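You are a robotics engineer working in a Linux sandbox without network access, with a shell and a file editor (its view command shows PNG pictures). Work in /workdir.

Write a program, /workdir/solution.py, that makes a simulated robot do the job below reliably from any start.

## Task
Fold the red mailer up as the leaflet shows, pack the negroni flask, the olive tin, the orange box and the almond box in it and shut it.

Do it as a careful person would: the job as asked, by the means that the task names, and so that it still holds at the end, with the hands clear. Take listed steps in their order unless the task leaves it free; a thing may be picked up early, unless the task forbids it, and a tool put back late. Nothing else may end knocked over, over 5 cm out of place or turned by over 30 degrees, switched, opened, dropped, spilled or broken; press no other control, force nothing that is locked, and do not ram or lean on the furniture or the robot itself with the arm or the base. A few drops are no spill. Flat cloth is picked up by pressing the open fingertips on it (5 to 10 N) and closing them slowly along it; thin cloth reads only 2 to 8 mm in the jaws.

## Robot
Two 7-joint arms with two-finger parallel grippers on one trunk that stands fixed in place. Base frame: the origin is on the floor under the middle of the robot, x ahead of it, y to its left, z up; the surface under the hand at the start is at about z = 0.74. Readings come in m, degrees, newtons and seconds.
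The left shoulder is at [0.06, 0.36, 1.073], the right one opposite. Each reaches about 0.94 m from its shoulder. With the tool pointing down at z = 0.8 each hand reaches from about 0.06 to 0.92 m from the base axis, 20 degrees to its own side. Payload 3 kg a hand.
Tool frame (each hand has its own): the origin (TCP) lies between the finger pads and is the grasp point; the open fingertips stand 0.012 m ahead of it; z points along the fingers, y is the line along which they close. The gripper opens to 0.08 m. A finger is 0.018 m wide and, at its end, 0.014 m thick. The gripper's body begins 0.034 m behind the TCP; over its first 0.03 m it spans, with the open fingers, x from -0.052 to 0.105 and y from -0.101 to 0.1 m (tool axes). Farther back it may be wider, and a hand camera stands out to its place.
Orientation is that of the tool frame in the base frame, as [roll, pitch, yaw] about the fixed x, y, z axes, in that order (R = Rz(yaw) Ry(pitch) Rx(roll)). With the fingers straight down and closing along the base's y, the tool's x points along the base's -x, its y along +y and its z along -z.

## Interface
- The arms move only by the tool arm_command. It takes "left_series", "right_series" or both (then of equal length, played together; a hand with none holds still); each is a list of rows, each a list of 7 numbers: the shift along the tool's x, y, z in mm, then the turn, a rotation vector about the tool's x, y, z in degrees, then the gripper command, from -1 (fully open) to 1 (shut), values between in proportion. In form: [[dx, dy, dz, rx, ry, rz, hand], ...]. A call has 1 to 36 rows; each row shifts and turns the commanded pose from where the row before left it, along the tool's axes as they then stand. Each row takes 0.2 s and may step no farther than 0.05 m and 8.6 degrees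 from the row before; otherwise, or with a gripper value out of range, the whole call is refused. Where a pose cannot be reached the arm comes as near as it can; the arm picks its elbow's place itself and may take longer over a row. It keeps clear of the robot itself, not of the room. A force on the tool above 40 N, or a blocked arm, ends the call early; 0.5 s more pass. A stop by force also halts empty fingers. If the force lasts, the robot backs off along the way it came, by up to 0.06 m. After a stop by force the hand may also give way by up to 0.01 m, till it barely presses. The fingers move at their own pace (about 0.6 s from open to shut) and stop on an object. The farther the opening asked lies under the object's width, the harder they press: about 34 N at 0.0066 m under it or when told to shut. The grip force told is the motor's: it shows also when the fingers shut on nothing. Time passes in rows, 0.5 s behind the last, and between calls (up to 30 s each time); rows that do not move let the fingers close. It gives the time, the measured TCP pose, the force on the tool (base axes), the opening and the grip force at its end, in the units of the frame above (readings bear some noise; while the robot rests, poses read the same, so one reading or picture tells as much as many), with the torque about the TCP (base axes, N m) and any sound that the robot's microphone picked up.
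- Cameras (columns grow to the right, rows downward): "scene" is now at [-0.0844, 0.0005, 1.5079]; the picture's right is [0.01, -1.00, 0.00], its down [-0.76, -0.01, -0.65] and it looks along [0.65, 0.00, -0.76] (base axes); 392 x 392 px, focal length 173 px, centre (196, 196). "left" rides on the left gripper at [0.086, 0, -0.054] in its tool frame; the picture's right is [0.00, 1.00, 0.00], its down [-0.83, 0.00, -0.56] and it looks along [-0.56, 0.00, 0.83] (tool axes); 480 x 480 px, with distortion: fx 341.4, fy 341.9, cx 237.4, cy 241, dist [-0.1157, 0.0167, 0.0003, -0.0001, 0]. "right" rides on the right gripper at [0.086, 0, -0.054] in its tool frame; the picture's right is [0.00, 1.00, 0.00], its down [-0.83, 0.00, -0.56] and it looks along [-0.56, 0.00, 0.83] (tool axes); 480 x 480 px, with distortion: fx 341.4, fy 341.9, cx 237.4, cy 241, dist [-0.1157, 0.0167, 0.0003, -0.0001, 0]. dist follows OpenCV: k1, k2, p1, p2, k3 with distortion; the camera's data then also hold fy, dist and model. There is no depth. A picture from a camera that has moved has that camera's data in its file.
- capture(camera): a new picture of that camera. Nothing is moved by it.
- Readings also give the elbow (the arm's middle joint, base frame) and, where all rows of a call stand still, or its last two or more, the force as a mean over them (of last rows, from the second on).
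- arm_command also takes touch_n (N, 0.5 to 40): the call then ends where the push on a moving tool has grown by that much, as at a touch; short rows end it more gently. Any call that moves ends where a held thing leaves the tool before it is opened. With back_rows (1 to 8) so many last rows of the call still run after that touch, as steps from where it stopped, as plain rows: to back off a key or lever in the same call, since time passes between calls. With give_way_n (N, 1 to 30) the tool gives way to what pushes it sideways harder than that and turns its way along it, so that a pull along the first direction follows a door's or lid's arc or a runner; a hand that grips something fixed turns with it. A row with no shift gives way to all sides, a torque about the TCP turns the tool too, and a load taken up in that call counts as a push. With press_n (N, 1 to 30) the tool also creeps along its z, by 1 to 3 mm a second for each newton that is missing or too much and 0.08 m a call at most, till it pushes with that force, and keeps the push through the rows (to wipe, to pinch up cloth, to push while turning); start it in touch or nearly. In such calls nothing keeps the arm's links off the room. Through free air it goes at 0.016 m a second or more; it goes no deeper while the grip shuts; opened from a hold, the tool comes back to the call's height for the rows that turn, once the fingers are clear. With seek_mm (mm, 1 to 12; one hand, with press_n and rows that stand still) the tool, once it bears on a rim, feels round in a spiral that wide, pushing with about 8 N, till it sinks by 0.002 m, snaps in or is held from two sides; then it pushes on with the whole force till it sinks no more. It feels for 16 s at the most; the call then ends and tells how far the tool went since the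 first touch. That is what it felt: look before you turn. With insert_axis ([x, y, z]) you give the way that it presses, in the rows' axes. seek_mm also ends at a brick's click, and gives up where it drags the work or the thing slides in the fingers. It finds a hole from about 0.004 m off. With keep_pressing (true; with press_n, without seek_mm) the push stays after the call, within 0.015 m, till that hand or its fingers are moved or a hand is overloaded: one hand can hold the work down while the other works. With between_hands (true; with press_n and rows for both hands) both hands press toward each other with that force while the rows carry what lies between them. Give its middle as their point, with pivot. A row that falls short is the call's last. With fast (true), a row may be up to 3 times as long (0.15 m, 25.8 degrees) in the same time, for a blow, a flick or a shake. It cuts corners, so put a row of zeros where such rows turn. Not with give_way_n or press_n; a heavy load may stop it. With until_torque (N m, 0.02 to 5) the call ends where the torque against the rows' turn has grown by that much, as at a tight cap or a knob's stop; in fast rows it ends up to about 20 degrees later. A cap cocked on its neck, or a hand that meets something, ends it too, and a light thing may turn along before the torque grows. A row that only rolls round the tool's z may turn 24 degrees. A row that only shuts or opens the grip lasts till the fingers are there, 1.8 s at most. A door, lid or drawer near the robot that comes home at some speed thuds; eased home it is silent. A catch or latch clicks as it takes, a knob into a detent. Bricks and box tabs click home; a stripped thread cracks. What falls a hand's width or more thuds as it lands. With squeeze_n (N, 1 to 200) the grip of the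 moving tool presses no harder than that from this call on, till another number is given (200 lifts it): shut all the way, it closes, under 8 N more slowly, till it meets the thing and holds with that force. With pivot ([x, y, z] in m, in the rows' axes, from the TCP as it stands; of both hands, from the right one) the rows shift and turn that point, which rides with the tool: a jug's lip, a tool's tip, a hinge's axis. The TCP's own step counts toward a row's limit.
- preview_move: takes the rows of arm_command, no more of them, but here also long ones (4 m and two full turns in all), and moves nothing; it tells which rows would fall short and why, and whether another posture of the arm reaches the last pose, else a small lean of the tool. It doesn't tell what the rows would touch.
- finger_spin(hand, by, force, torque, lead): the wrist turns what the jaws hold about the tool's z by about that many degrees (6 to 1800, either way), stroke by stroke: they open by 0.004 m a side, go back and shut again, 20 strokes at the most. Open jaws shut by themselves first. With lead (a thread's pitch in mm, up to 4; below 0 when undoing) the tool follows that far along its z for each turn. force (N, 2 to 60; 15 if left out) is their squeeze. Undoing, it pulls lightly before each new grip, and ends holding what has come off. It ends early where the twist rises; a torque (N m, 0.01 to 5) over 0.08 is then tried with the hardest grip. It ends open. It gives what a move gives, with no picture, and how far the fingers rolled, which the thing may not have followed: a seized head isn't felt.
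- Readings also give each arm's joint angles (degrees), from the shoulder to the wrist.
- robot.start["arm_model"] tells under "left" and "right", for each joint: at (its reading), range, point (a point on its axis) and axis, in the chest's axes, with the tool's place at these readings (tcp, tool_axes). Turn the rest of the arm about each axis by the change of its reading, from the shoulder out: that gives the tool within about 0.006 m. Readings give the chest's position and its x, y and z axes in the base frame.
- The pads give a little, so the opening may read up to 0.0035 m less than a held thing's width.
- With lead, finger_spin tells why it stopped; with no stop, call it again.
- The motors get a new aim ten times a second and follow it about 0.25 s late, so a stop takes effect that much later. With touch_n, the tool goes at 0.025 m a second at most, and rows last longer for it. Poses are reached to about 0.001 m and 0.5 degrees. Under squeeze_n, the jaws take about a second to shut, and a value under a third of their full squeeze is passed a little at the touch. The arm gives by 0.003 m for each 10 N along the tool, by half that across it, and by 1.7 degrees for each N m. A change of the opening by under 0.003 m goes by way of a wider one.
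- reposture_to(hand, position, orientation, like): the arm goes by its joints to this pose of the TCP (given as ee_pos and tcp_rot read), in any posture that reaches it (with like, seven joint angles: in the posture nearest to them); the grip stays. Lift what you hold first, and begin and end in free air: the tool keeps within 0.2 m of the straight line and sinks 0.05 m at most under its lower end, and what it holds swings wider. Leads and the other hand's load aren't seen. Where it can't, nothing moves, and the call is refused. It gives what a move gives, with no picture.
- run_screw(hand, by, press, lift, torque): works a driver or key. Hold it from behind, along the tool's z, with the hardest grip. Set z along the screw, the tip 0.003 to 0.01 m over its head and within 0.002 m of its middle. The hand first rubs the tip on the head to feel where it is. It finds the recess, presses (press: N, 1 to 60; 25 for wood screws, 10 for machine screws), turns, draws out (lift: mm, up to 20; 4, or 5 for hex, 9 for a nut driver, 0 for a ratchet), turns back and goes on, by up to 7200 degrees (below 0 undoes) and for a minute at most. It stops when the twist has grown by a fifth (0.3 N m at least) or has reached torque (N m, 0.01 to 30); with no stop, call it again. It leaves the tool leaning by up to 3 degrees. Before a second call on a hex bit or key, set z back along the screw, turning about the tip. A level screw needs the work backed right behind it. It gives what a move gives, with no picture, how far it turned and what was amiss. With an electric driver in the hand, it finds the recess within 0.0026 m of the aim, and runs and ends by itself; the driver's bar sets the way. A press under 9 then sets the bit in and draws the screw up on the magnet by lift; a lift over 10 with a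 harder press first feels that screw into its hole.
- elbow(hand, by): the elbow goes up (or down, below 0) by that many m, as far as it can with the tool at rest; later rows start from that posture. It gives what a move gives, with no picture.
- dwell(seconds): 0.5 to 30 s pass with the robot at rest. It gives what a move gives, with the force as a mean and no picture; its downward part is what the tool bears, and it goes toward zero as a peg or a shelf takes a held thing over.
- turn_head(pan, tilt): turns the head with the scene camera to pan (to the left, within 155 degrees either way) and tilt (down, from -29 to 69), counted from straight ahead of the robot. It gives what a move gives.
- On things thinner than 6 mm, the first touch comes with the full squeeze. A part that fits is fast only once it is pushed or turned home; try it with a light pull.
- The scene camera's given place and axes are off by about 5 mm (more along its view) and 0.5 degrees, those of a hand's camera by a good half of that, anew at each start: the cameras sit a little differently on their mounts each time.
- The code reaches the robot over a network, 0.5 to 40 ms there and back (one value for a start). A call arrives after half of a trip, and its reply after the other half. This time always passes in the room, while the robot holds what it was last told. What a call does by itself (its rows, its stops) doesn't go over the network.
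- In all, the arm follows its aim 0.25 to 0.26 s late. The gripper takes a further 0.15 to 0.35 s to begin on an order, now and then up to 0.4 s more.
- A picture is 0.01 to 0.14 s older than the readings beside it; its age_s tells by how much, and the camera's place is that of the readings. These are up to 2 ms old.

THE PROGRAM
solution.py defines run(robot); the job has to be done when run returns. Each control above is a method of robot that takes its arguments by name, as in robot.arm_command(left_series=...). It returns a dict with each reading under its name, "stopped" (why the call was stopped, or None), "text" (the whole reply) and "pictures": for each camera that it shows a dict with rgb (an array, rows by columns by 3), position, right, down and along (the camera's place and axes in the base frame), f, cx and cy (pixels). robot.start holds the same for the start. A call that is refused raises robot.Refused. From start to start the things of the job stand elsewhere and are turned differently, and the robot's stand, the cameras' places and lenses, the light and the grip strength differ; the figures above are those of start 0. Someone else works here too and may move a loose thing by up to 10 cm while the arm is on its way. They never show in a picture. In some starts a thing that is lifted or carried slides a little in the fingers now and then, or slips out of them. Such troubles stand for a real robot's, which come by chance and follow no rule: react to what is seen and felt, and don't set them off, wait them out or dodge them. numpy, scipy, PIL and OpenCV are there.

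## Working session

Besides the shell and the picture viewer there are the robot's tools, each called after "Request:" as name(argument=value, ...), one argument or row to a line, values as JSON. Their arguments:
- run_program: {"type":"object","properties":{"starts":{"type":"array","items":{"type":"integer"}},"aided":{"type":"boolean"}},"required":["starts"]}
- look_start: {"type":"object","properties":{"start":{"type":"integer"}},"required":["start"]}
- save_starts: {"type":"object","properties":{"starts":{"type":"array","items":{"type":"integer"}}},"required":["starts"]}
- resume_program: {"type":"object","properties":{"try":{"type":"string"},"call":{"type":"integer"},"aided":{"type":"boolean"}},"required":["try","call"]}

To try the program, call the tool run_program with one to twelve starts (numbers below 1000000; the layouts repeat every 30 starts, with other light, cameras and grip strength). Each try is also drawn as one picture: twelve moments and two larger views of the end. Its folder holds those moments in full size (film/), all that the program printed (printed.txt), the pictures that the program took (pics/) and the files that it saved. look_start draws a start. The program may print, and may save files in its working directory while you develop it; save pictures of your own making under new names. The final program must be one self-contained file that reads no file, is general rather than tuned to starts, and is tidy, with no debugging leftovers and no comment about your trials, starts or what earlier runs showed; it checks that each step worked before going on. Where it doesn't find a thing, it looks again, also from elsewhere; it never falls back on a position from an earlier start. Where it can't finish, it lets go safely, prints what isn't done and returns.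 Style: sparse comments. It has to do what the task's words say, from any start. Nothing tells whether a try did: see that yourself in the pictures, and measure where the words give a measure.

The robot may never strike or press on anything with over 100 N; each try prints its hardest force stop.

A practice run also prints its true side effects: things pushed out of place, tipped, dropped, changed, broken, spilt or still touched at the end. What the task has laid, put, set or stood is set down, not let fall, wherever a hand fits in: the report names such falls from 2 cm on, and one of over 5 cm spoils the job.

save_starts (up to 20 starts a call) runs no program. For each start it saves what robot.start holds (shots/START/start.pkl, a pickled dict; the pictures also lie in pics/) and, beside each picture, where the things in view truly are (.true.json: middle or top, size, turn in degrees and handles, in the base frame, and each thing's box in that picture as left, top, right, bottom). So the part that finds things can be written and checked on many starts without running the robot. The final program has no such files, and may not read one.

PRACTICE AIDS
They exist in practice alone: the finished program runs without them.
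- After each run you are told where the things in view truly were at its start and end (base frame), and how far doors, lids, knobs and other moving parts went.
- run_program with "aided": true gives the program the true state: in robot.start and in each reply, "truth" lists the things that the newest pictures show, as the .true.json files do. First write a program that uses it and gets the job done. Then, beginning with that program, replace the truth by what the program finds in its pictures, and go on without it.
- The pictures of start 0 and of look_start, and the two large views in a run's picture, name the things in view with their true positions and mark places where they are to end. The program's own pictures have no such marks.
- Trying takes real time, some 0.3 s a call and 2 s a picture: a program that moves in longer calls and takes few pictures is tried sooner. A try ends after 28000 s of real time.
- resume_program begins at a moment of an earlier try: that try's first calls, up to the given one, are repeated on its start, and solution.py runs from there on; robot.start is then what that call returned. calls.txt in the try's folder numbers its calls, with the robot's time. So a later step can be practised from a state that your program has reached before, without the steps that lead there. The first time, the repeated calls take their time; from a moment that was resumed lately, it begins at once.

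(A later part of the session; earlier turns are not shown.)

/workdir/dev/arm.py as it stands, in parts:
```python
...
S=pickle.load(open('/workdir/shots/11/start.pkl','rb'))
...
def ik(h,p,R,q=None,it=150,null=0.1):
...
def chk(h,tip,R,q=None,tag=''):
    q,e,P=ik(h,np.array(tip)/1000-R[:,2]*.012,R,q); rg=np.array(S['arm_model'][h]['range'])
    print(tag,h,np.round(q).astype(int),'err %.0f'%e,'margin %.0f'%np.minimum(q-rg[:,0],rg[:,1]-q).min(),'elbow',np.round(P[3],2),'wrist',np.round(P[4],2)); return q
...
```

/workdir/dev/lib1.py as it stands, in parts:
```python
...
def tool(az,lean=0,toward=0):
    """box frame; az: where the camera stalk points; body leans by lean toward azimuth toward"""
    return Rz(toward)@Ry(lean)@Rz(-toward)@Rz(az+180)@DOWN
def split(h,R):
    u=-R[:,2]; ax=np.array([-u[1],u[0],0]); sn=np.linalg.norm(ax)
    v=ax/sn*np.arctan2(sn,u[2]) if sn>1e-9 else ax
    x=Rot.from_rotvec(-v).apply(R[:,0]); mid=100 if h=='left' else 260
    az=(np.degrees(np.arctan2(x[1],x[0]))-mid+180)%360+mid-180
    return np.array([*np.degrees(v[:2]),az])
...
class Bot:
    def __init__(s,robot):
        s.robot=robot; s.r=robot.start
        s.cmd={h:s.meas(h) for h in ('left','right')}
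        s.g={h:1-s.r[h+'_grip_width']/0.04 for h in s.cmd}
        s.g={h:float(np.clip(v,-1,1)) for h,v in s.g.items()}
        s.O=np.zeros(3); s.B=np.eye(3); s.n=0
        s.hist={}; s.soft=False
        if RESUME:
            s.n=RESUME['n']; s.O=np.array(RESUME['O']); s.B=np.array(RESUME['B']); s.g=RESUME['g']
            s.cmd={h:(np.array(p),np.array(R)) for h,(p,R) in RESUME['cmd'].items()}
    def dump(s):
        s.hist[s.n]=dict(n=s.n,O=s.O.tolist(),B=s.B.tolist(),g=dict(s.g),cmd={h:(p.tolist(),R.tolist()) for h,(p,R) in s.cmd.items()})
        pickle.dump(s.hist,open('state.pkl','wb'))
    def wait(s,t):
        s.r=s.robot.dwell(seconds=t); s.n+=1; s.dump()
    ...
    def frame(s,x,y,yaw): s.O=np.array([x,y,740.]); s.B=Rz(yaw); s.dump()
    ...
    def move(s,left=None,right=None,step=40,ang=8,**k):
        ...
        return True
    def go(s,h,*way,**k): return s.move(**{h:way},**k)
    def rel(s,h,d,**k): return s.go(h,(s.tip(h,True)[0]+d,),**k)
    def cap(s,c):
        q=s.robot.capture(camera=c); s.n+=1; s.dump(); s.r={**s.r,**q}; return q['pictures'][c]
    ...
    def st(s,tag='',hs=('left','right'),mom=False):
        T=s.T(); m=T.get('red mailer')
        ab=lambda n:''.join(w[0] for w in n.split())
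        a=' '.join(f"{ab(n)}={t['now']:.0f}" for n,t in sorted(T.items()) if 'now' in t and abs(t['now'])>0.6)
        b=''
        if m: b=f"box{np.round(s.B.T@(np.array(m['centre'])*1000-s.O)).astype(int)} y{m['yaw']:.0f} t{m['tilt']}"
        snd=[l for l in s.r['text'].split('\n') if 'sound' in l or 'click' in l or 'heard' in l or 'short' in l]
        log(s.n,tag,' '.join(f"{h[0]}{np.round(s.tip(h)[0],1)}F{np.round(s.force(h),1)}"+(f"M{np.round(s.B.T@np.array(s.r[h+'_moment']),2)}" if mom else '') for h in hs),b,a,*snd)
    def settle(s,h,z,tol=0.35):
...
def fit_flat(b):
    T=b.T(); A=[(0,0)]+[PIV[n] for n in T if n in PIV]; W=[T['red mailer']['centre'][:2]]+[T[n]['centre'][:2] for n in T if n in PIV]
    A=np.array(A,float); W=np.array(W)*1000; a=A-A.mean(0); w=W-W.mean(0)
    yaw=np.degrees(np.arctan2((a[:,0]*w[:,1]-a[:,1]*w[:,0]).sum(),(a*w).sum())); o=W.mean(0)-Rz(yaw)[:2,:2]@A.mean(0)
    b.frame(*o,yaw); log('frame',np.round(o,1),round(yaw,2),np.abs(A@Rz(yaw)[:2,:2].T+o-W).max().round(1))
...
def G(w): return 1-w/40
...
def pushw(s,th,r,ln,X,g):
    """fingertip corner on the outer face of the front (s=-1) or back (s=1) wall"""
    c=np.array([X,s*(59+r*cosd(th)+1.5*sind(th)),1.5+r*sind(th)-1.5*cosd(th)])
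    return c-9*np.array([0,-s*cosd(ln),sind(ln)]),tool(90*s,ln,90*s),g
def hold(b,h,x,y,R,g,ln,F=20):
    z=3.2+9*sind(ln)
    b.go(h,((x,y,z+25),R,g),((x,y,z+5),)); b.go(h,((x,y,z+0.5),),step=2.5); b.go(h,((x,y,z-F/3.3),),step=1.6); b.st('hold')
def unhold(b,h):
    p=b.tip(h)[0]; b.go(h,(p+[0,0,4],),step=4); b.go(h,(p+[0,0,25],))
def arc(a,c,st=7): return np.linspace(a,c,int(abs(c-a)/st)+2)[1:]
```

Request:
resume_program(
  try="024_start11",
  call=33,
  aided=true,
)

```text
start 11: the program ran to its end; ended at 59 s after 15 calls; force stops 0; side effects: none; picture: runs/027_start11/film.png
truly, at the start (base frame, m): red mailer middle [0.482, -0.016, 0.741], turned -97.0 degrees; negroni flask middle [0.531, 0.361, 0.749], turned -60.0 degrees; red mailer inside top [0.486, -0.017, 0.743], turned -97.0 degrees; olive tin middle [0.663, 0.245, 0.749], turned -61.0 degrees; orange box middle [0.517, -0.364, 0.749], turned -146.0 degrees; almond box middle [0.693, -0.383, 0.75], turned -96.0 degrees; red mailer right back ear middle [0.554, -0.147, 0.741], turned to 0.0 degrees (shut 90.0, open 0.0); red mailer right lid wing middle [0.645, -0.145, 0.741], turned to 0.0 degrees (shut 90.0, open 0.0); red mailer left inner wall middle [0.505, 0.175, 0.741], turned to 0.0 degrees (shut 90.0, open 0.0); red mailer left wall top middle [0.501, 0.143, 0.741], turned to 0.0 degrees (shut 90.0, open 0.0); red mailer right inner wall middle [0.459, -0.208, 0.741], turned to 0.0 degrees (shut 90.0, open 0.0); red mailer right wall top middle [0.463, -0.176, 0.741], turned to 0.0 degrees (shut 90.0, open 0.0); red mailer left back ear middle [0.583, 0.093, 0.741], turned to 0.0 degrees (shut 90.0, open 0.0); red mailer right outer wall middle [0.467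, -0.144, 0.741], turned to -0.0 degrees (shut 90.0, open 0.0); red mailer left outer wall middle [0.497, 0.111, 0.741], turned to -0.0 degrees (shut 90.0, open 0.0); red mailer left lid wing middle [0.67, 0.07, 0.741], turned to 0.0 degrees (shut 90.0, open 0.0)
truly, at the end (base frame, m): red mailer middle [0.379, 0.032, 0.741], turned -178.0 degrees; negroni flask middle [0.531, 0.361, 0.749], turned -60.0 degrees; red mailer inside top [0.379, 0.028, 0.743], turned -178.0 degrees; olive tin middle [0.663, 0.245, 0.749], turned -61.0 degrees; orange box middle [0.517, -0.364, 0.749], turned -146.0 degrees; almond box middle [0.693, -0.383, 0.75], turned -96.0 degrees; red mailer lid middle [0.386, -0.144, 0.742], turned to -0.0 degrees (shut 90.0, open 0.0); red mailer front wall middle [0.377, 0.094, 0.771], turned to 83.9 degrees (shut 90.0, open 0.0); red mailer tuck flap middle [0.389, -0.227, 0.742], turned to 0.1 degrees (shut 90.0, open 0.0); red mailer right lid wing middle [0.277, -0.149, 0.742], turned to 0.2 degrees (shut 90.0, open 0.0); red mailer back wall middle [0.382, -0.057, 0.742], turned to 0.0 degrees (shut 90.0, open 0.0); red mailer left front ear middle [0.497, 0.103, 0.769], turned to -11.7 degrees (shut 90.0, open 0.0); red mailer left lid wing middle [0.494, -0.141, 0.742], turned to 0.2 degrees (shut 90.0, open 0.0); red mailer right front ear middle [0.256, 0.094, 0.769], turned to -11.7 degrees (shut 90.0, open 0.0); red mailer right back ear middle [0.261, -0.06, 0.742], turned to 0.2 degrees (shut 90.0, open 0.0); red mailer left back ear middle [0.503, -0.051, 0.742], turned to 0.5 degrees (shut 90.0, open 0.0)
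truly, parts that move: red mailer right back ear turns from 90 (shut) to 0 (open) degrees: 0 at the start, 0 to 0.2 on the way, 0.2 at the end; red mailer right lid wing turns from 90 (shut) to 0 (open) degrees: 0 at the start, 0 to 0.2 on the way, 0.2 at the end; red mailer left inner wall turns from 90 (shut) to 0 (open) degrees: 0 at the start, 0 to 0 on the way, 0 at the end; red mailer left wall top turns from 90 (shut) to 0 (open) degrees: 0 at the start, 0 to 0 on the way, -0 at the end; red mailer right inner wall turns from 90 (shut) to 0 (open) degrees: 0 at the start, 0 to 0.1 on the way, 0.1 at the end; red mailer right wall top turns from 90 (shut) to 0 (open) degrees: 0 at the start, 0 to 0.3 on the way, 0.3 at the end; red mailer left back ear turns from 90 (shut) to 0 (open) degrees: 0 at the start, 0 to 0.5 on the way, 0.5 at the end; red mailer right outer wall turns from 90 (shut) to 0 (open) degrees: -0 at the start, -0.1 to -0 on the way, 0 at the end
```

```bash
cd /workdir; dev/lg
```

```text
19:23:17
frame [379.1 32.5] -178.21 0.6
39 hold l[68.9 -137.1 59.3]F[0.1 0.6 0.5] r[-11.6 11.7 7.6]F[1.4 0.2 21.2] box[0 0 1] y-178 t0 
40 under l[72.1 -121.4 -17.6]F[-0.2 -0.6 0.2] r[-11.6 11.7 7.7]F[1.5 1.6 19.6] box[0 0 1] y-178 t0 
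41 120 l[71.7 -43.8 41.3]F[-0.1 -3.4 2.] r[-11.5 12.2 7.7]F[1.9 2. 20.3] box[0 0 1] y-178 t0 fw=118
42 150 l[71.1 -26.8 26.7]F[-0.5 -8.5 13.2] r[-11.7 12.3 7.6]F[0.7 1.6 21.] box[0 0 1] y-178 t0 fw=144 lfe=-19 rfe=-19
43 held l[71.3 -25.5 25.5]F[-0.1 -4.3 8.6] r[-11.7 12.4 7.6]F[1.3 2. 20.6] box[0 0 1] y-178 t0 fw=146 lfe=-28 rfe=-28
44 back l[70.8 -85.9 42.4]F[0.3 0.6 0.2] r[-11.7 12.4 7.6]F[-0.1 2.1 21.5] box[0 0 1] y-178 t0 fw=84 lfe=-12 rfe=-12
FAR left 182.32255009482776 clock: 59.0
left hand out of reach, approached as far as the arm can: row 6 (row 6: joint 5, 6 at its end (1 is at the shoulder); short by 0.01 m and 3.0 degrees)
left joints allow a turn about the tool's z of: [280.0, -40.0]
right joints allow a turn about the tool's z of: [250.0, -160.0]
aborted
```

```bash
cd /workdir; grep -E "joint angles|elbow|ee_pos|tcp_rot" runs/027_start11/log.txt; python3 - <<'E'
import sys; sys.path.insert(0,'dev')
from arm import *
q=None
for tag,p,R in (('peg',(307,150,722),tool(90,30,90)),('150',(307,58,765),tool(90,30,90)),('mid',(480,160,870),tool(47,15,0)),('hold',(527,56,747),tool(0,28,0))): q=chk('left',p,R,q,tag)
E
```

```text
left_ee_pos: [0.3819, 0.1546, 0.8684]
left_tcp_rot: [-179.6, 18.0, 72.1]
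left_joint angles: [-4.7, 21.9, 25.8, 128.4, -163.7, -32.7, 77.6]
left_elbow: [0.2494, 0.3395, 1.3394]
right_ee_pos: [0.365, -0.1555, 0.8439]
right_tcp_rot: [-179.6, 31.8, -88.2]
right_joint angles: [-47.7, 1.6, 79.0, 159.9, 84.2, 25.7, -140.4]
right_elbow: [0.1352, -0.3212, 1.3899]
peg left [  31   22    5  155  122   27 -177] err 0 margin 19 elbow [0.22 0.25 1.33] wrist [0.3  0.18 0.96]
150 left [  36   18   14  149  122   18 -161] err 0 margin 25 elbow [0.19 0.24 1.35] wrist [0.28 0.1  1.  ]
mid left [  18   11    5  133    6   50 -114] err 0 margin 41 elbow [0.19 0.31 1.37] wrist [0.46 0.19 1.1 ]
hold left [  15   45   15  101    2   60 -153] err 0 margin 54 elbow [0.32 0.27 1.24] wrist [0.56 0.1  0.98]
```

```bash
cd /workdir; python3 - <<'E'
s=open('dev/lib1.py').read()
s=s.replace("""if mom else '') for h in hs)""","""if mom else '')+(f"q{np.round(s.r[h+'_joint angles']).astype(int)}" if s.q else '') for h in hs)""")
s=s.replace("s.soft=False","s.soft=False; s.q=False")
open('dev/lib1.py','w').write(s)
E
dev/mk 024 33 <<'E'
def main(robot):
    b=Bot(robot); L=['left']; b.frame(381,29.5,-178.5); b.q=True; b.st('start')
    b.move(left=[((55,-80,80),),((72,-140,60),tool(-90,18,-90),1)],right=[((-55,80,80),),((-10,40,60),tool(90,33,90),-1)]); b.cap('left'); b.cap('right'); fit_flat(b)
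    hold(b,'right',-12,15,tool(90,33,90),-1,33)
    P=lambda t,r=50: pushw(-1,t,r,np.interp(t,[60,120],[18,22]),72,1)
    b.go('left',((72,-138,0),),P(-18,68),P(-18,56),step=15); b.st('under')
    b.go('left',*[P(t,np.interp(t,[-18,40],[56,50])) for t in arc(-18,120)]); b.st(120)
    b.go('left',*[P(t) for t in arc(120,151,4)]); b.st(150); b.wait(3)
    b.go('left',*[P(t) for t in arc(151,70,9)]); b.st('back')
    unhold(b,'right')
    b.move(left=[((72,-110,100),tool(-90)),((-100,-130,130),tool(-135,0,180),G(36)),((-150,-24,80),tool(180,28,180))],right=[((0,60,70),tool(90)),((62,305,60),tool(90,18,90),1)])
    b.cap('left'); b.cap('right')
    hold(b,'left',-148,-24,tool(180,28,180),G(36),28)
    P=lambda t,r=216: pushw(1,t,r,18,62,1)
    b.go('right',((62,305,0),),P(-5,234),P(-5,220),step=15); b.st('under')
    for a,c in ((-5,15),(15,40),(40,70),(70,95),(95,120)):
        b.go('right',*[P(t,np.interp(t,[-5,20,60,90],[220,214,208,205])) for t in arc(a,c,5)]); b.st(c)
    b.cap('scene')
    b.go('right',*[P(t,205) for t in arc(120,45,7)]); b.st('back')
    b.cap('scene')
E
```

```text
(no output)
```

Request:
resume_program(
  try="024_start11",
  call=33,
  aided=true,
)

```text
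start 11: the program ran to its end; ended at 61 s after 15 calls; force stops 0; side effects: none; picture: runs/028_start11/film.png
truly, at the start (base frame, m): red mailer middle [0.482, -0.016, 0.741], turned -97.0 degrees; negroni flask middle [0.531, 0.361, 0.749], turned -60.0 degrees; red mailer inside top [0.486, -0.017, 0.743], turned -97.0 degrees; olive tin middle [0.663, 0.245, 0.749], turned -61.0 degrees; orange box middle [0.517, -0.364, 0.749], turned -146.0 degrees; almond box middle [0.693, -0.383, 0.75], turned -96.0 degrees; red mailer right back ear middle [0.554, -0.147, 0.741], turned to 0.0 degrees (shut 90.0, open 0.0); red mailer right lid wing middle [0.645, -0.145, 0.741], turned to 0.0 degrees (shut 90.0, open 0.0); red mailer left inner wall middle [0.505, 0.175, 0.741], turned to 0.0 degrees (shut 90.0, open 0.0); red mailer left wall top middle [0.501, 0.143, 0.741], turned to 0.0 degrees (shut 90.0, open 0.0); red mailer right inner wall middle [0.459, -0.208, 0.741], turned to 0.0 degrees (shut 90.0, open 0.0); red mailer right wall top middle [0.463, -0.176, 0.741], turned to 0.0 degrees (shut 90.0, open 0.0); red mailer left back ear middle [0.583, 0.093, 0.741], turned to 0.0 degrees (shut 90.0, open 0.0); red mailer right outer wall middle [0.467, -0.144, 0.741], turned to -0.0 degrees (shut 90.0, open 0.0); red mailer left outer wall middle [0.497, 0.111, 0.741], turned to -0.0 degrees (shut 90.0, open 0.0); red mailer left lid wing middle [0.67, 0.07, 0.741], turned to 0.0 degrees (shut 90.0, open 0.0)
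truly, at the end (base frame, m): red mailer middle [0.379, 0.031, 0.741], turned -178.0 degrees; negroni flask middle [0.531, 0.361, 0.749], turned -60.0 degrees; red mailer inside top [0.379, 0.027, 0.743], turned -178.0 degrees; olive tin middle [0.663, 0.245, 0.749], turned -61.0 degrees; orange box middle [0.517, -0.364, 0.749], turned -146.0 degrees; almond box middle [0.693, -0.383, 0.75], turned -96.0 degrees; red mailer back wall middle [0.382, -0.057, 0.742], turned to 0.0 degrees (shut 90.0, open 0.0); red mailer front wall middle [0.377, 0.094, 0.771], turned to 82.8 degrees (shut 90.0, open 0.0); red mailer lid middle [0.386, -0.144, 0.742], turned to -0.0 degrees (shut 90.0, open 0.0); red mailer right back ear middle [0.261, -0.061, 0.742], turned to 0.2 degrees (shut 90.0, open 0.0); red mailer right front ear middle [0.256, 0.094, 0.769], turned to -11.6 degrees (shut 90.0, open 0.0); red mailer right lid wing middle [0.277, -0.149, 0.742], turned to 0.2 degrees (shut 90.0, open 0.0); red mailer left back ear middle [0.503, -0.051, 0.742], turned to 0.5 degrees (shut 90.0, open 0.0); red mailer left lid wing middle [0.494, -0.141, 0.742], turned to 0.2 degrees (shut 90.0, open 0.0); red mailer left front ear middle [0.497, 0.104, 0.769], turned to -11.6 degrees (shut 90.0, open 0.0); red mailer right outer wall middle [0.251, 0.026, 0.741], turned to 0.0 degrees (shut 90.0, open 0.0)
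truly, parts that move: red mailer right back ear turns from 90 (shut) to 0 (open) degrees: 0 at the start, 0 to 0.2 on the way, 0.2 at the end; red mailer right lid wing turns from 90 (shut) to 0 (open) degrees: 0 at the start, 0 to 0.2 on the way, 0.2 at the end; red mailer left inner wall turns from 90 (shut) to 0 (open) degrees: 0 at the start, 0 to 0 on the way, 0 at the end; red mailer left wall top turns from 90 (shut) to 0 (open) degrees: 0 at the start, 0 to 0 on the way, -0 at the end; red mailer right inner wall turns from 90 (shut) to 0 (open) degrees: 0 at the start, 0 to 0.1 on the way, 0.1 at the end; red mailer right wall top turns from 90 (shut) to 0 (open) degrees: 0 at the start, 0 to 0.3 on the way, 0.3 at the end; red mailer left back ear turns from 90 (shut) to 0 (open) degrees: 0 at the start, 0 to 0.5 on the way, 0.5 at the end; red mailer right outer wall turns from 90 (shut) to 0 (open) degrees: -0 at the start, -0.1 to -0 on the way, 0 at the end
```

```bash
cd /workdir; dev/lg
```

```text
19:25:26
33 start l[-5.6 -25.4 24.1]F[-0.2 -0.3 0.3]q[21 25 9 146 -62 -2 0] r[3.9 134.8 24.1]F[0.4 0.9 0.4]q[23 21 18 157 23 -9 -72] box[2 -3 2] y-178 t0 
frame [379.1 32.5] -178.21 0.6
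39 hold l[69.2 -137.1 59.4]F[-0.5 -0.3 1.1]q[-54 28 58 164 -92 5 4] r[-11.6 14.2 7.9]F[0.7 -0.6 20.]q[-14 58 62 135 67 -20 -135] box[0 -1 1] y-178 t0 
40 under l[72. -120.4 -21.]F[1.8 -1.7 -1.]q[-46 52 47 153 -121 21 24] r[-11.5 14.3 7.8]F[0.7 -0.7 20.3]q[-14 58 62 135 67 -20 -135] box[0 0 1] y-178 t0 
41 120 l[71.8 -44.5 42.7]F[1.5 -3.3 1.3]q[-41 46 58 153 -108 17 27] r[-11.5 14.9 7.5]F[0.9 -0. 21.4]q[-14 57 62 135 67 -19 -136] box[0 1 1] y-178 t0 fw=117
42 150 l[71.6 -26.1 27.7]F[2.1 -8.4 12.8]q[-37 51 57 150 -112 20 30] r[-11.5 15. 7.5]F[-0.4 1.3 20.8]q[-14 57 62 135 67 -19 -136] box[0 1 1] y-178 t0 fw=145 lfe=-20 rfe=-20
44 back l[71.2 -85.9 45.]F[-0.2 0.2 0.]q[-46 39 58 158 -103 14 19] r[-11.6 15. 7.5]F[0.7 1.3 19.4]q[-14 57 62 135 67 -19 -136] box[0 1 1] y-178 t0 fw=83 lfe=-12 rfe=-12
FAR left 195.57163057589042 clock: 60.5
left hand out of reach, approached as far as the arm can: row 6 (row 6: joint 5, 6 at its end (1 is at the shoulder); short by 0.031 m and 8.0 degrees)
left joints allow a turn about the tool's z of: [300.0, -20.0]
right joints allow a turn about the tool's z of: [210.0, -200.0]
aborted
```

```bash
cd /workdir; python3 - <<'E'
s=open('dev/lib1.py').read()
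s=s.replace("    def go(s,h,","""    def jump(s,h,p,R,like=None):
        W=s.B@R; q=s.O+s.B@np.array(p,float)-W[:,2]*12; t=s.r['clock']
        az=split(h,W)[2]; j1=-np.degrees(np.arctan2(q[1]-(360 if h=='left' else -360),q[0]-60))
        if like is None: like=[j1,30,0,125,0,40,(az-180 if h=='left' else az-180)*-1+j1]
        if h=='left' and like[6]>119: like[6]-=360
        like[6]=float(np.clip((az-180+j1+45+180)%360-180-45,-209,119))
        s.r=s.robot.reposture_to(hand=h,position=[float(v) for v in q/1000],orientation=[float(v) for v in Rot.from_matrix(W).as_euler('xyz',degrees=True)],like=[float(v) for v in like])
        s.n+=1; s.cmd[h]=(q,W); s.dump(); s.st(f"jump {s.r['clock']-t:.1f}s {s.r['stopped']}",[h])
    def go(s,h,""")
open('dev/lib1.py','w').write(s)
E
dev/mk 028 44 <<'E'
def main(robot):
    b=Bot(robot); L=['left']; b.q=True
    unhold(b,'right')
    b.move(left=[((72,-110,100),None,G(36))],right=[((0,60,90),None,1)]); b.st('up')
    b.jump('right',(62,305,80),tool(90,18,90))
    b.jump('left',(-150,-24,130),tool(180,28,180))
    b.cap('left'); b.cap('right')
    hold(b,'left',-148,-24,tool(180,28,180),G(36),28)
    P=lambda t,r=216: pushw(1,t,r,18,62,1)
    b.go('right',((62,305,0),),P(-5,234),P(-5,220),step=15); b.st('under')
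    for a,c in ((-5,15),(15,40),(40,70),(70,95),(95,120)):
        b.go('right',*[P(t,np.interp(t,[-5,20,60,90],[220,214,208,205])) for t in arc(a,c,5)]); b.st(c)
    b.cap('scene')
    b.go('right',*[P(t,205) for t in arc(120,45,7)]); b.st('back')
    b.cap('scene')
E
```

```text
(no output)
```

Request:
resume_program(
  try="028_start11",
  call=44,
  aided=true,
)

```text
start 11: the program crashed; ended at 59 s after 4 calls; force stops 0; side effects: none; picture: runs/029_start11/film.png
truly, at the start (base frame, m): red mailer middle [0.482, -0.016, 0.741], turned -97.0 degrees; negroni flask middle [0.531, 0.361, 0.749], turned -60.0 degrees; red mailer inside top [0.486, -0.017, 0.743], turned -97.0 degrees; olive tin middle [0.663, 0.245, 0.749], turned -61.0 degrees; orange box middle [0.517, -0.364, 0.749], turned -146.0 degrees; almond box middle [0.693, -0.383, 0.75], turned -96.0 degrees; red mailer right back ear middle [0.554, -0.147, 0.741], turned to 0.0 degrees (shut 90.0, open 0.0); red mailer right lid wing middle [0.645, -0.145, 0.741], turned to 0.0 degrees (shut 90.0, open 0.0); red mailer left inner wall middle [0.505, 0.175, 0.741], turned to 0.0 degrees (shut 90.0, open 0.0); red mailer left wall top middle [0.501, 0.143, 0.741], turned to 0.0 degrees (shut 90.0, open 0.0); red mailer right inner wall middle [0.459, -0.208, 0.741], turned to 0.0 degrees (shut 90.0, open 0.0); red mailer right wall top middle [0.463, -0.176, 0.741], turned to 0.0 degrees (shut 90.0, open 0.0); red mailer left back ear middle [0.583, 0.093, 0.741], turned to 0.0 degrees (shut 90.0, open 0.0); red mailer right outer wall middle [0.467, -0.144, 0.741], turned to -0.0 degrees (shut 90.0, open 0.0); red mailer left outer wall middle [0.497, 0.111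, 0.741], turned to -0.0 degrees (shut 90.0, open 0.0); red mailer left lid wing middle [0.67, 0.07, 0.741], turned to 0.0 degrees (shut 90.0, open 0.0)
truly, at the end (base frame, m): red mailer middle [0.379, 0.031, 0.741], turned -178.0 degrees; negroni flask middle [0.531, 0.361, 0.749], turned -60.0 degrees; red mailer inside top [0.379, 0.027, 0.743], turned -178.0 degrees; olive tin middle [0.663, 0.245, 0.749], turned -61.0 degrees; orange box middle [0.517, -0.364, 0.749], turned -146.0 degrees; almond box middle [0.693, -0.383, 0.75], turned -96.0 degrees; red mailer back wall middle [0.382, -0.057, 0.742], turned to 0.0 degrees (shut 90.0, open 0.0); red mailer right front ear middle [0.256, 0.094, 0.769], turned to -11.6 degrees (shut 90.0, open 0.0); red mailer front wall middle [0.377, 0.094, 0.771], turned to 82.8 degrees (shut 90.0, open 0.0); red mailer lid middle [0.386, -0.144, 0.742], turned to -0.0 degrees (shut 90.0, open 0.0); red mailer right back ear middle [0.261, -0.061, 0.742], turned to 0.2 degrees (shut 90.0, open 0.0); red mailer left back ear middle [0.503, -0.051, 0.742], turned to 0.5 degrees (shut 90.0, open 0.0); red mailer right outer wall middle [0.251, 0.026, 0.741], turned to 0.0 degrees (shut 90.0, open 0.0); red mailer left outer wall middle [0.507, 0.036, 0.742], turned to 0.0 degrees (shut 90.0, open 0.0); red mailer right wall top middle [0.218, 0.025, 0.742], turned to 0.3 degrees (shut 90.0, open 0.0); red mailer right lid wing middle [0.277, -0.149, 0.742], turned to 0.2 degrees (shut 90.0, open 0.0)
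truly, parts that move: red mailer right back ear turns from 90 (shut) to 0 (open) degrees: 0 at the start, 0 to 0.2 on the way, 0.2 at the end; red mailer right lid wing turns from 90 (shut) to 0 (open) degrees: 0 at the start, 0 to 0.2 on the way, 0.2 at the end; red mailer left inner wall turns from 90 (shut) to 0 (open) degrees: 0 at the start, 0 to 0 on the way, 0 at the end; red mailer left wall top turns from 90 (shut) to 0 (open) degrees: 0 at the start, 0 to 0 on the way, -0 at the end; red mailer right inner wall turns from 90 (shut) to 0 (open) degrees: 0 at the start, 0 to 0.1 on the way, 0.1 at the end; red mailer right wall top turns from 90 (shut) to 0 (open) degrees: 0 at the start, 0 to 0.3 on the way, 0.3 at the end; red mailer left back ear turns from 90 (shut) to 0 (open) degrees: 0 at the start, 0 to 0.5 on the way, 0.5 at the end; red mailer right outer wall turns from 90 (shut) to 0 (open) degrees: -0 at the start, -0.1 to -0 on the way, 0 at the end
Traceback (most recent call last):
  File "solution.py", line 13, in run
    try: main(robot)
         ~~~~^^^^^^^
  File "solution.py", line 190, in main
    b.jump('right',(62,305,80),tool(90,18,90))
    ~~~~~~^^^^^^^^^^^^^^^^^^^^^^^^^^^^^^^^^^^^
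  File "solution.py", line 97, in jump
    s.r=s.robot.reposture_to(hand=h,position=[float(v) for v in q/1000],orientation=[float(v) for v in Rot.from_matrix(W).as_euler('xyz',degrees=True)],like=[float(v) for v in like])
        ~~~~~~~~~~~~~~~~~~~~^^^^^^^^^^^^^^^^^^^^^^^^^^^^^^^^^^^^^^^^^^^^^^^^^^^^^^^^^^^^^^^^^^^^^^^^^^^^^^^^^^^^^^^^^^^^^^^^^^^^^^^^^^^^^^^^^^^^^^^^^^^^^^^^^^^^^^^^^^^^^^^^^^^^^^^^^^
Refused: it found no way there; nothing moved
```

```bash
cd /workdir; dev/lg
```

```text
19:27:13
47 up l[70.6 -108.3 100.3]F[-0.8 -0.6 -0.9]q[4 10 14 152 -128 -19 61] r[1.8 60.4 90.3]F[-0.3 -0.6 0.4]q[-20 25 66 147 79 3 -131] box[0 1 1] y-178 t0 fw=83 rfe=-12
```

```bash
cd /workdir; cat >> dev/arm.py <<'E'
def manifold(h,tip,R,n=14,seed=0):
    rs=np.random.RandomState(seed); rg=np.array(S['arm_model'][h]['range']); out=[]
    for i in range(n):
        q0=np.array([rs.uniform(-70,70),rs.uniform(0,50),rs.uniform(-70,70),140,rs.uniform(-130,130),rs.uniform(-20,60),rs.uniform(-150,60)])
        q,e,P=ik(h,np.array(tip)/1000-R[:,2]*.012,R,q0,it=60,null=0.05)
        if e<1: out.append((np.minimum(q-rg[:,0],rg[:,1]-q).min(),q))
    return sorted(out,key=lambda t:-t[0])
E
python3 - <<'E'
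import sys; sys.path.insert(0,'dev')
from arm import *
for x in (310,380):
  for y in (0,-100,-200,-270):
    for z in (720,820,940):
        m=manifold('right',(x,y,z),tool(270,15,270),8)
        print(x,y,z,len(m),*[f"{a:.0f}{np.round(q).astype(int)}" for a,q in m[:1]+m[-1:]])
E
```

```text
310 0 720 7 29[  22   37   15  135 -101   -4   45] 20[ 39  33   3 146 -48 -13  -2]
310 0 820 7 21[ 36  11  24 153  43   5 -74] 3[  76   27  -37  132 -117  -30   76]
310 0 940 6 21[  2 -19  55 153  46  33 -71] 18[ 71 -12 -18 156  12  24 -47]
310 -100 720 7 31[  -7   38   29  143 -122    3   49] 11[ 32  31  -2 159 -40 -22 -21]
310 -100 820 7 12[  33    3   21  162   68    9 -104] 5[-39  13  75 169  -9  -1 -47]
310 -100 940 6 10[ -1 -36  50 164  58  46 -89] 6[ 73 -30 -36 168 -12  28 -41]
310 -200 720 7 24[ -29   37   31  150 -130    4   37] 4[-10  32  29 170   0 -22 -76]
310 -200 820 5 13[  11   11   -3  154 -128  -20   49] 0[-81  20  84 174 -55   6 -32]
310 -200 940 2 1[-107   65  115  173  -55   55  -27] 1[  0 -45  34 173  50  51 -98]
310 -270 720 8 21[ -41   36   27  153 -130    2   23] 1[-31  32  36 173   9 -20 -99]
310 -270 820 2 7[  34   13  -42  160 -118  -26   23] 0[-55  21  67 151 164 -18 114]
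310 -270 940 0
380 0 720 7 31[ 16  38  18 138 -52  -2  -8] 7[  52   43  -19  119 -109  -26   62]
380 0 820 6 28[-11  25  49 146 -36  11 -21] 26[  6  19  38 148   0   7 -49]
380 0 940 6 28[ -1  -6  49 146  30  30 -67] 27[ 59  -5 -12 147  20  28 -60]
380 -100 720 7 25[   7   35   37  144   74   -8 -128] 16[ 25  36  -5 136 -97 -17  29]
380 -100 820 7 19[ 26   8  17 155  51  11 -97] 1[  54   26  -32  134 -121  -32   61]
380 -100 940 6 19[-13 -23  52 155  49  41 -90] 15[ 75 -20 -41 159  -1  28 -55]
380 -200 720 7 26[  12   27   19  148   96    4 -157] 14[-13  31  25 160 -11 -11 -70]
380 -200 820 7 12[  17    2   13  162   56   15 -115] 1[  41   22  -35  142 -120  -32   43]
380 -200 940 5 12[ -17  -31   43  162   50   48 -105] 10[ 13 -25  11 164  31  38 -91]
380 -270 720 8 22[   8   24   12  152   93    9 -163] 3[-23  38  32 134 161 -12 111]
380 -270 820 8 9[ -14   -2   32  165   54   19 -124] 0[-43  27  53 138 164 -24 112]
380 -270 940 5 10[-112   60  110  164  -52   55  -44] 7[   3  -28    9  167   29   42 -101]
```

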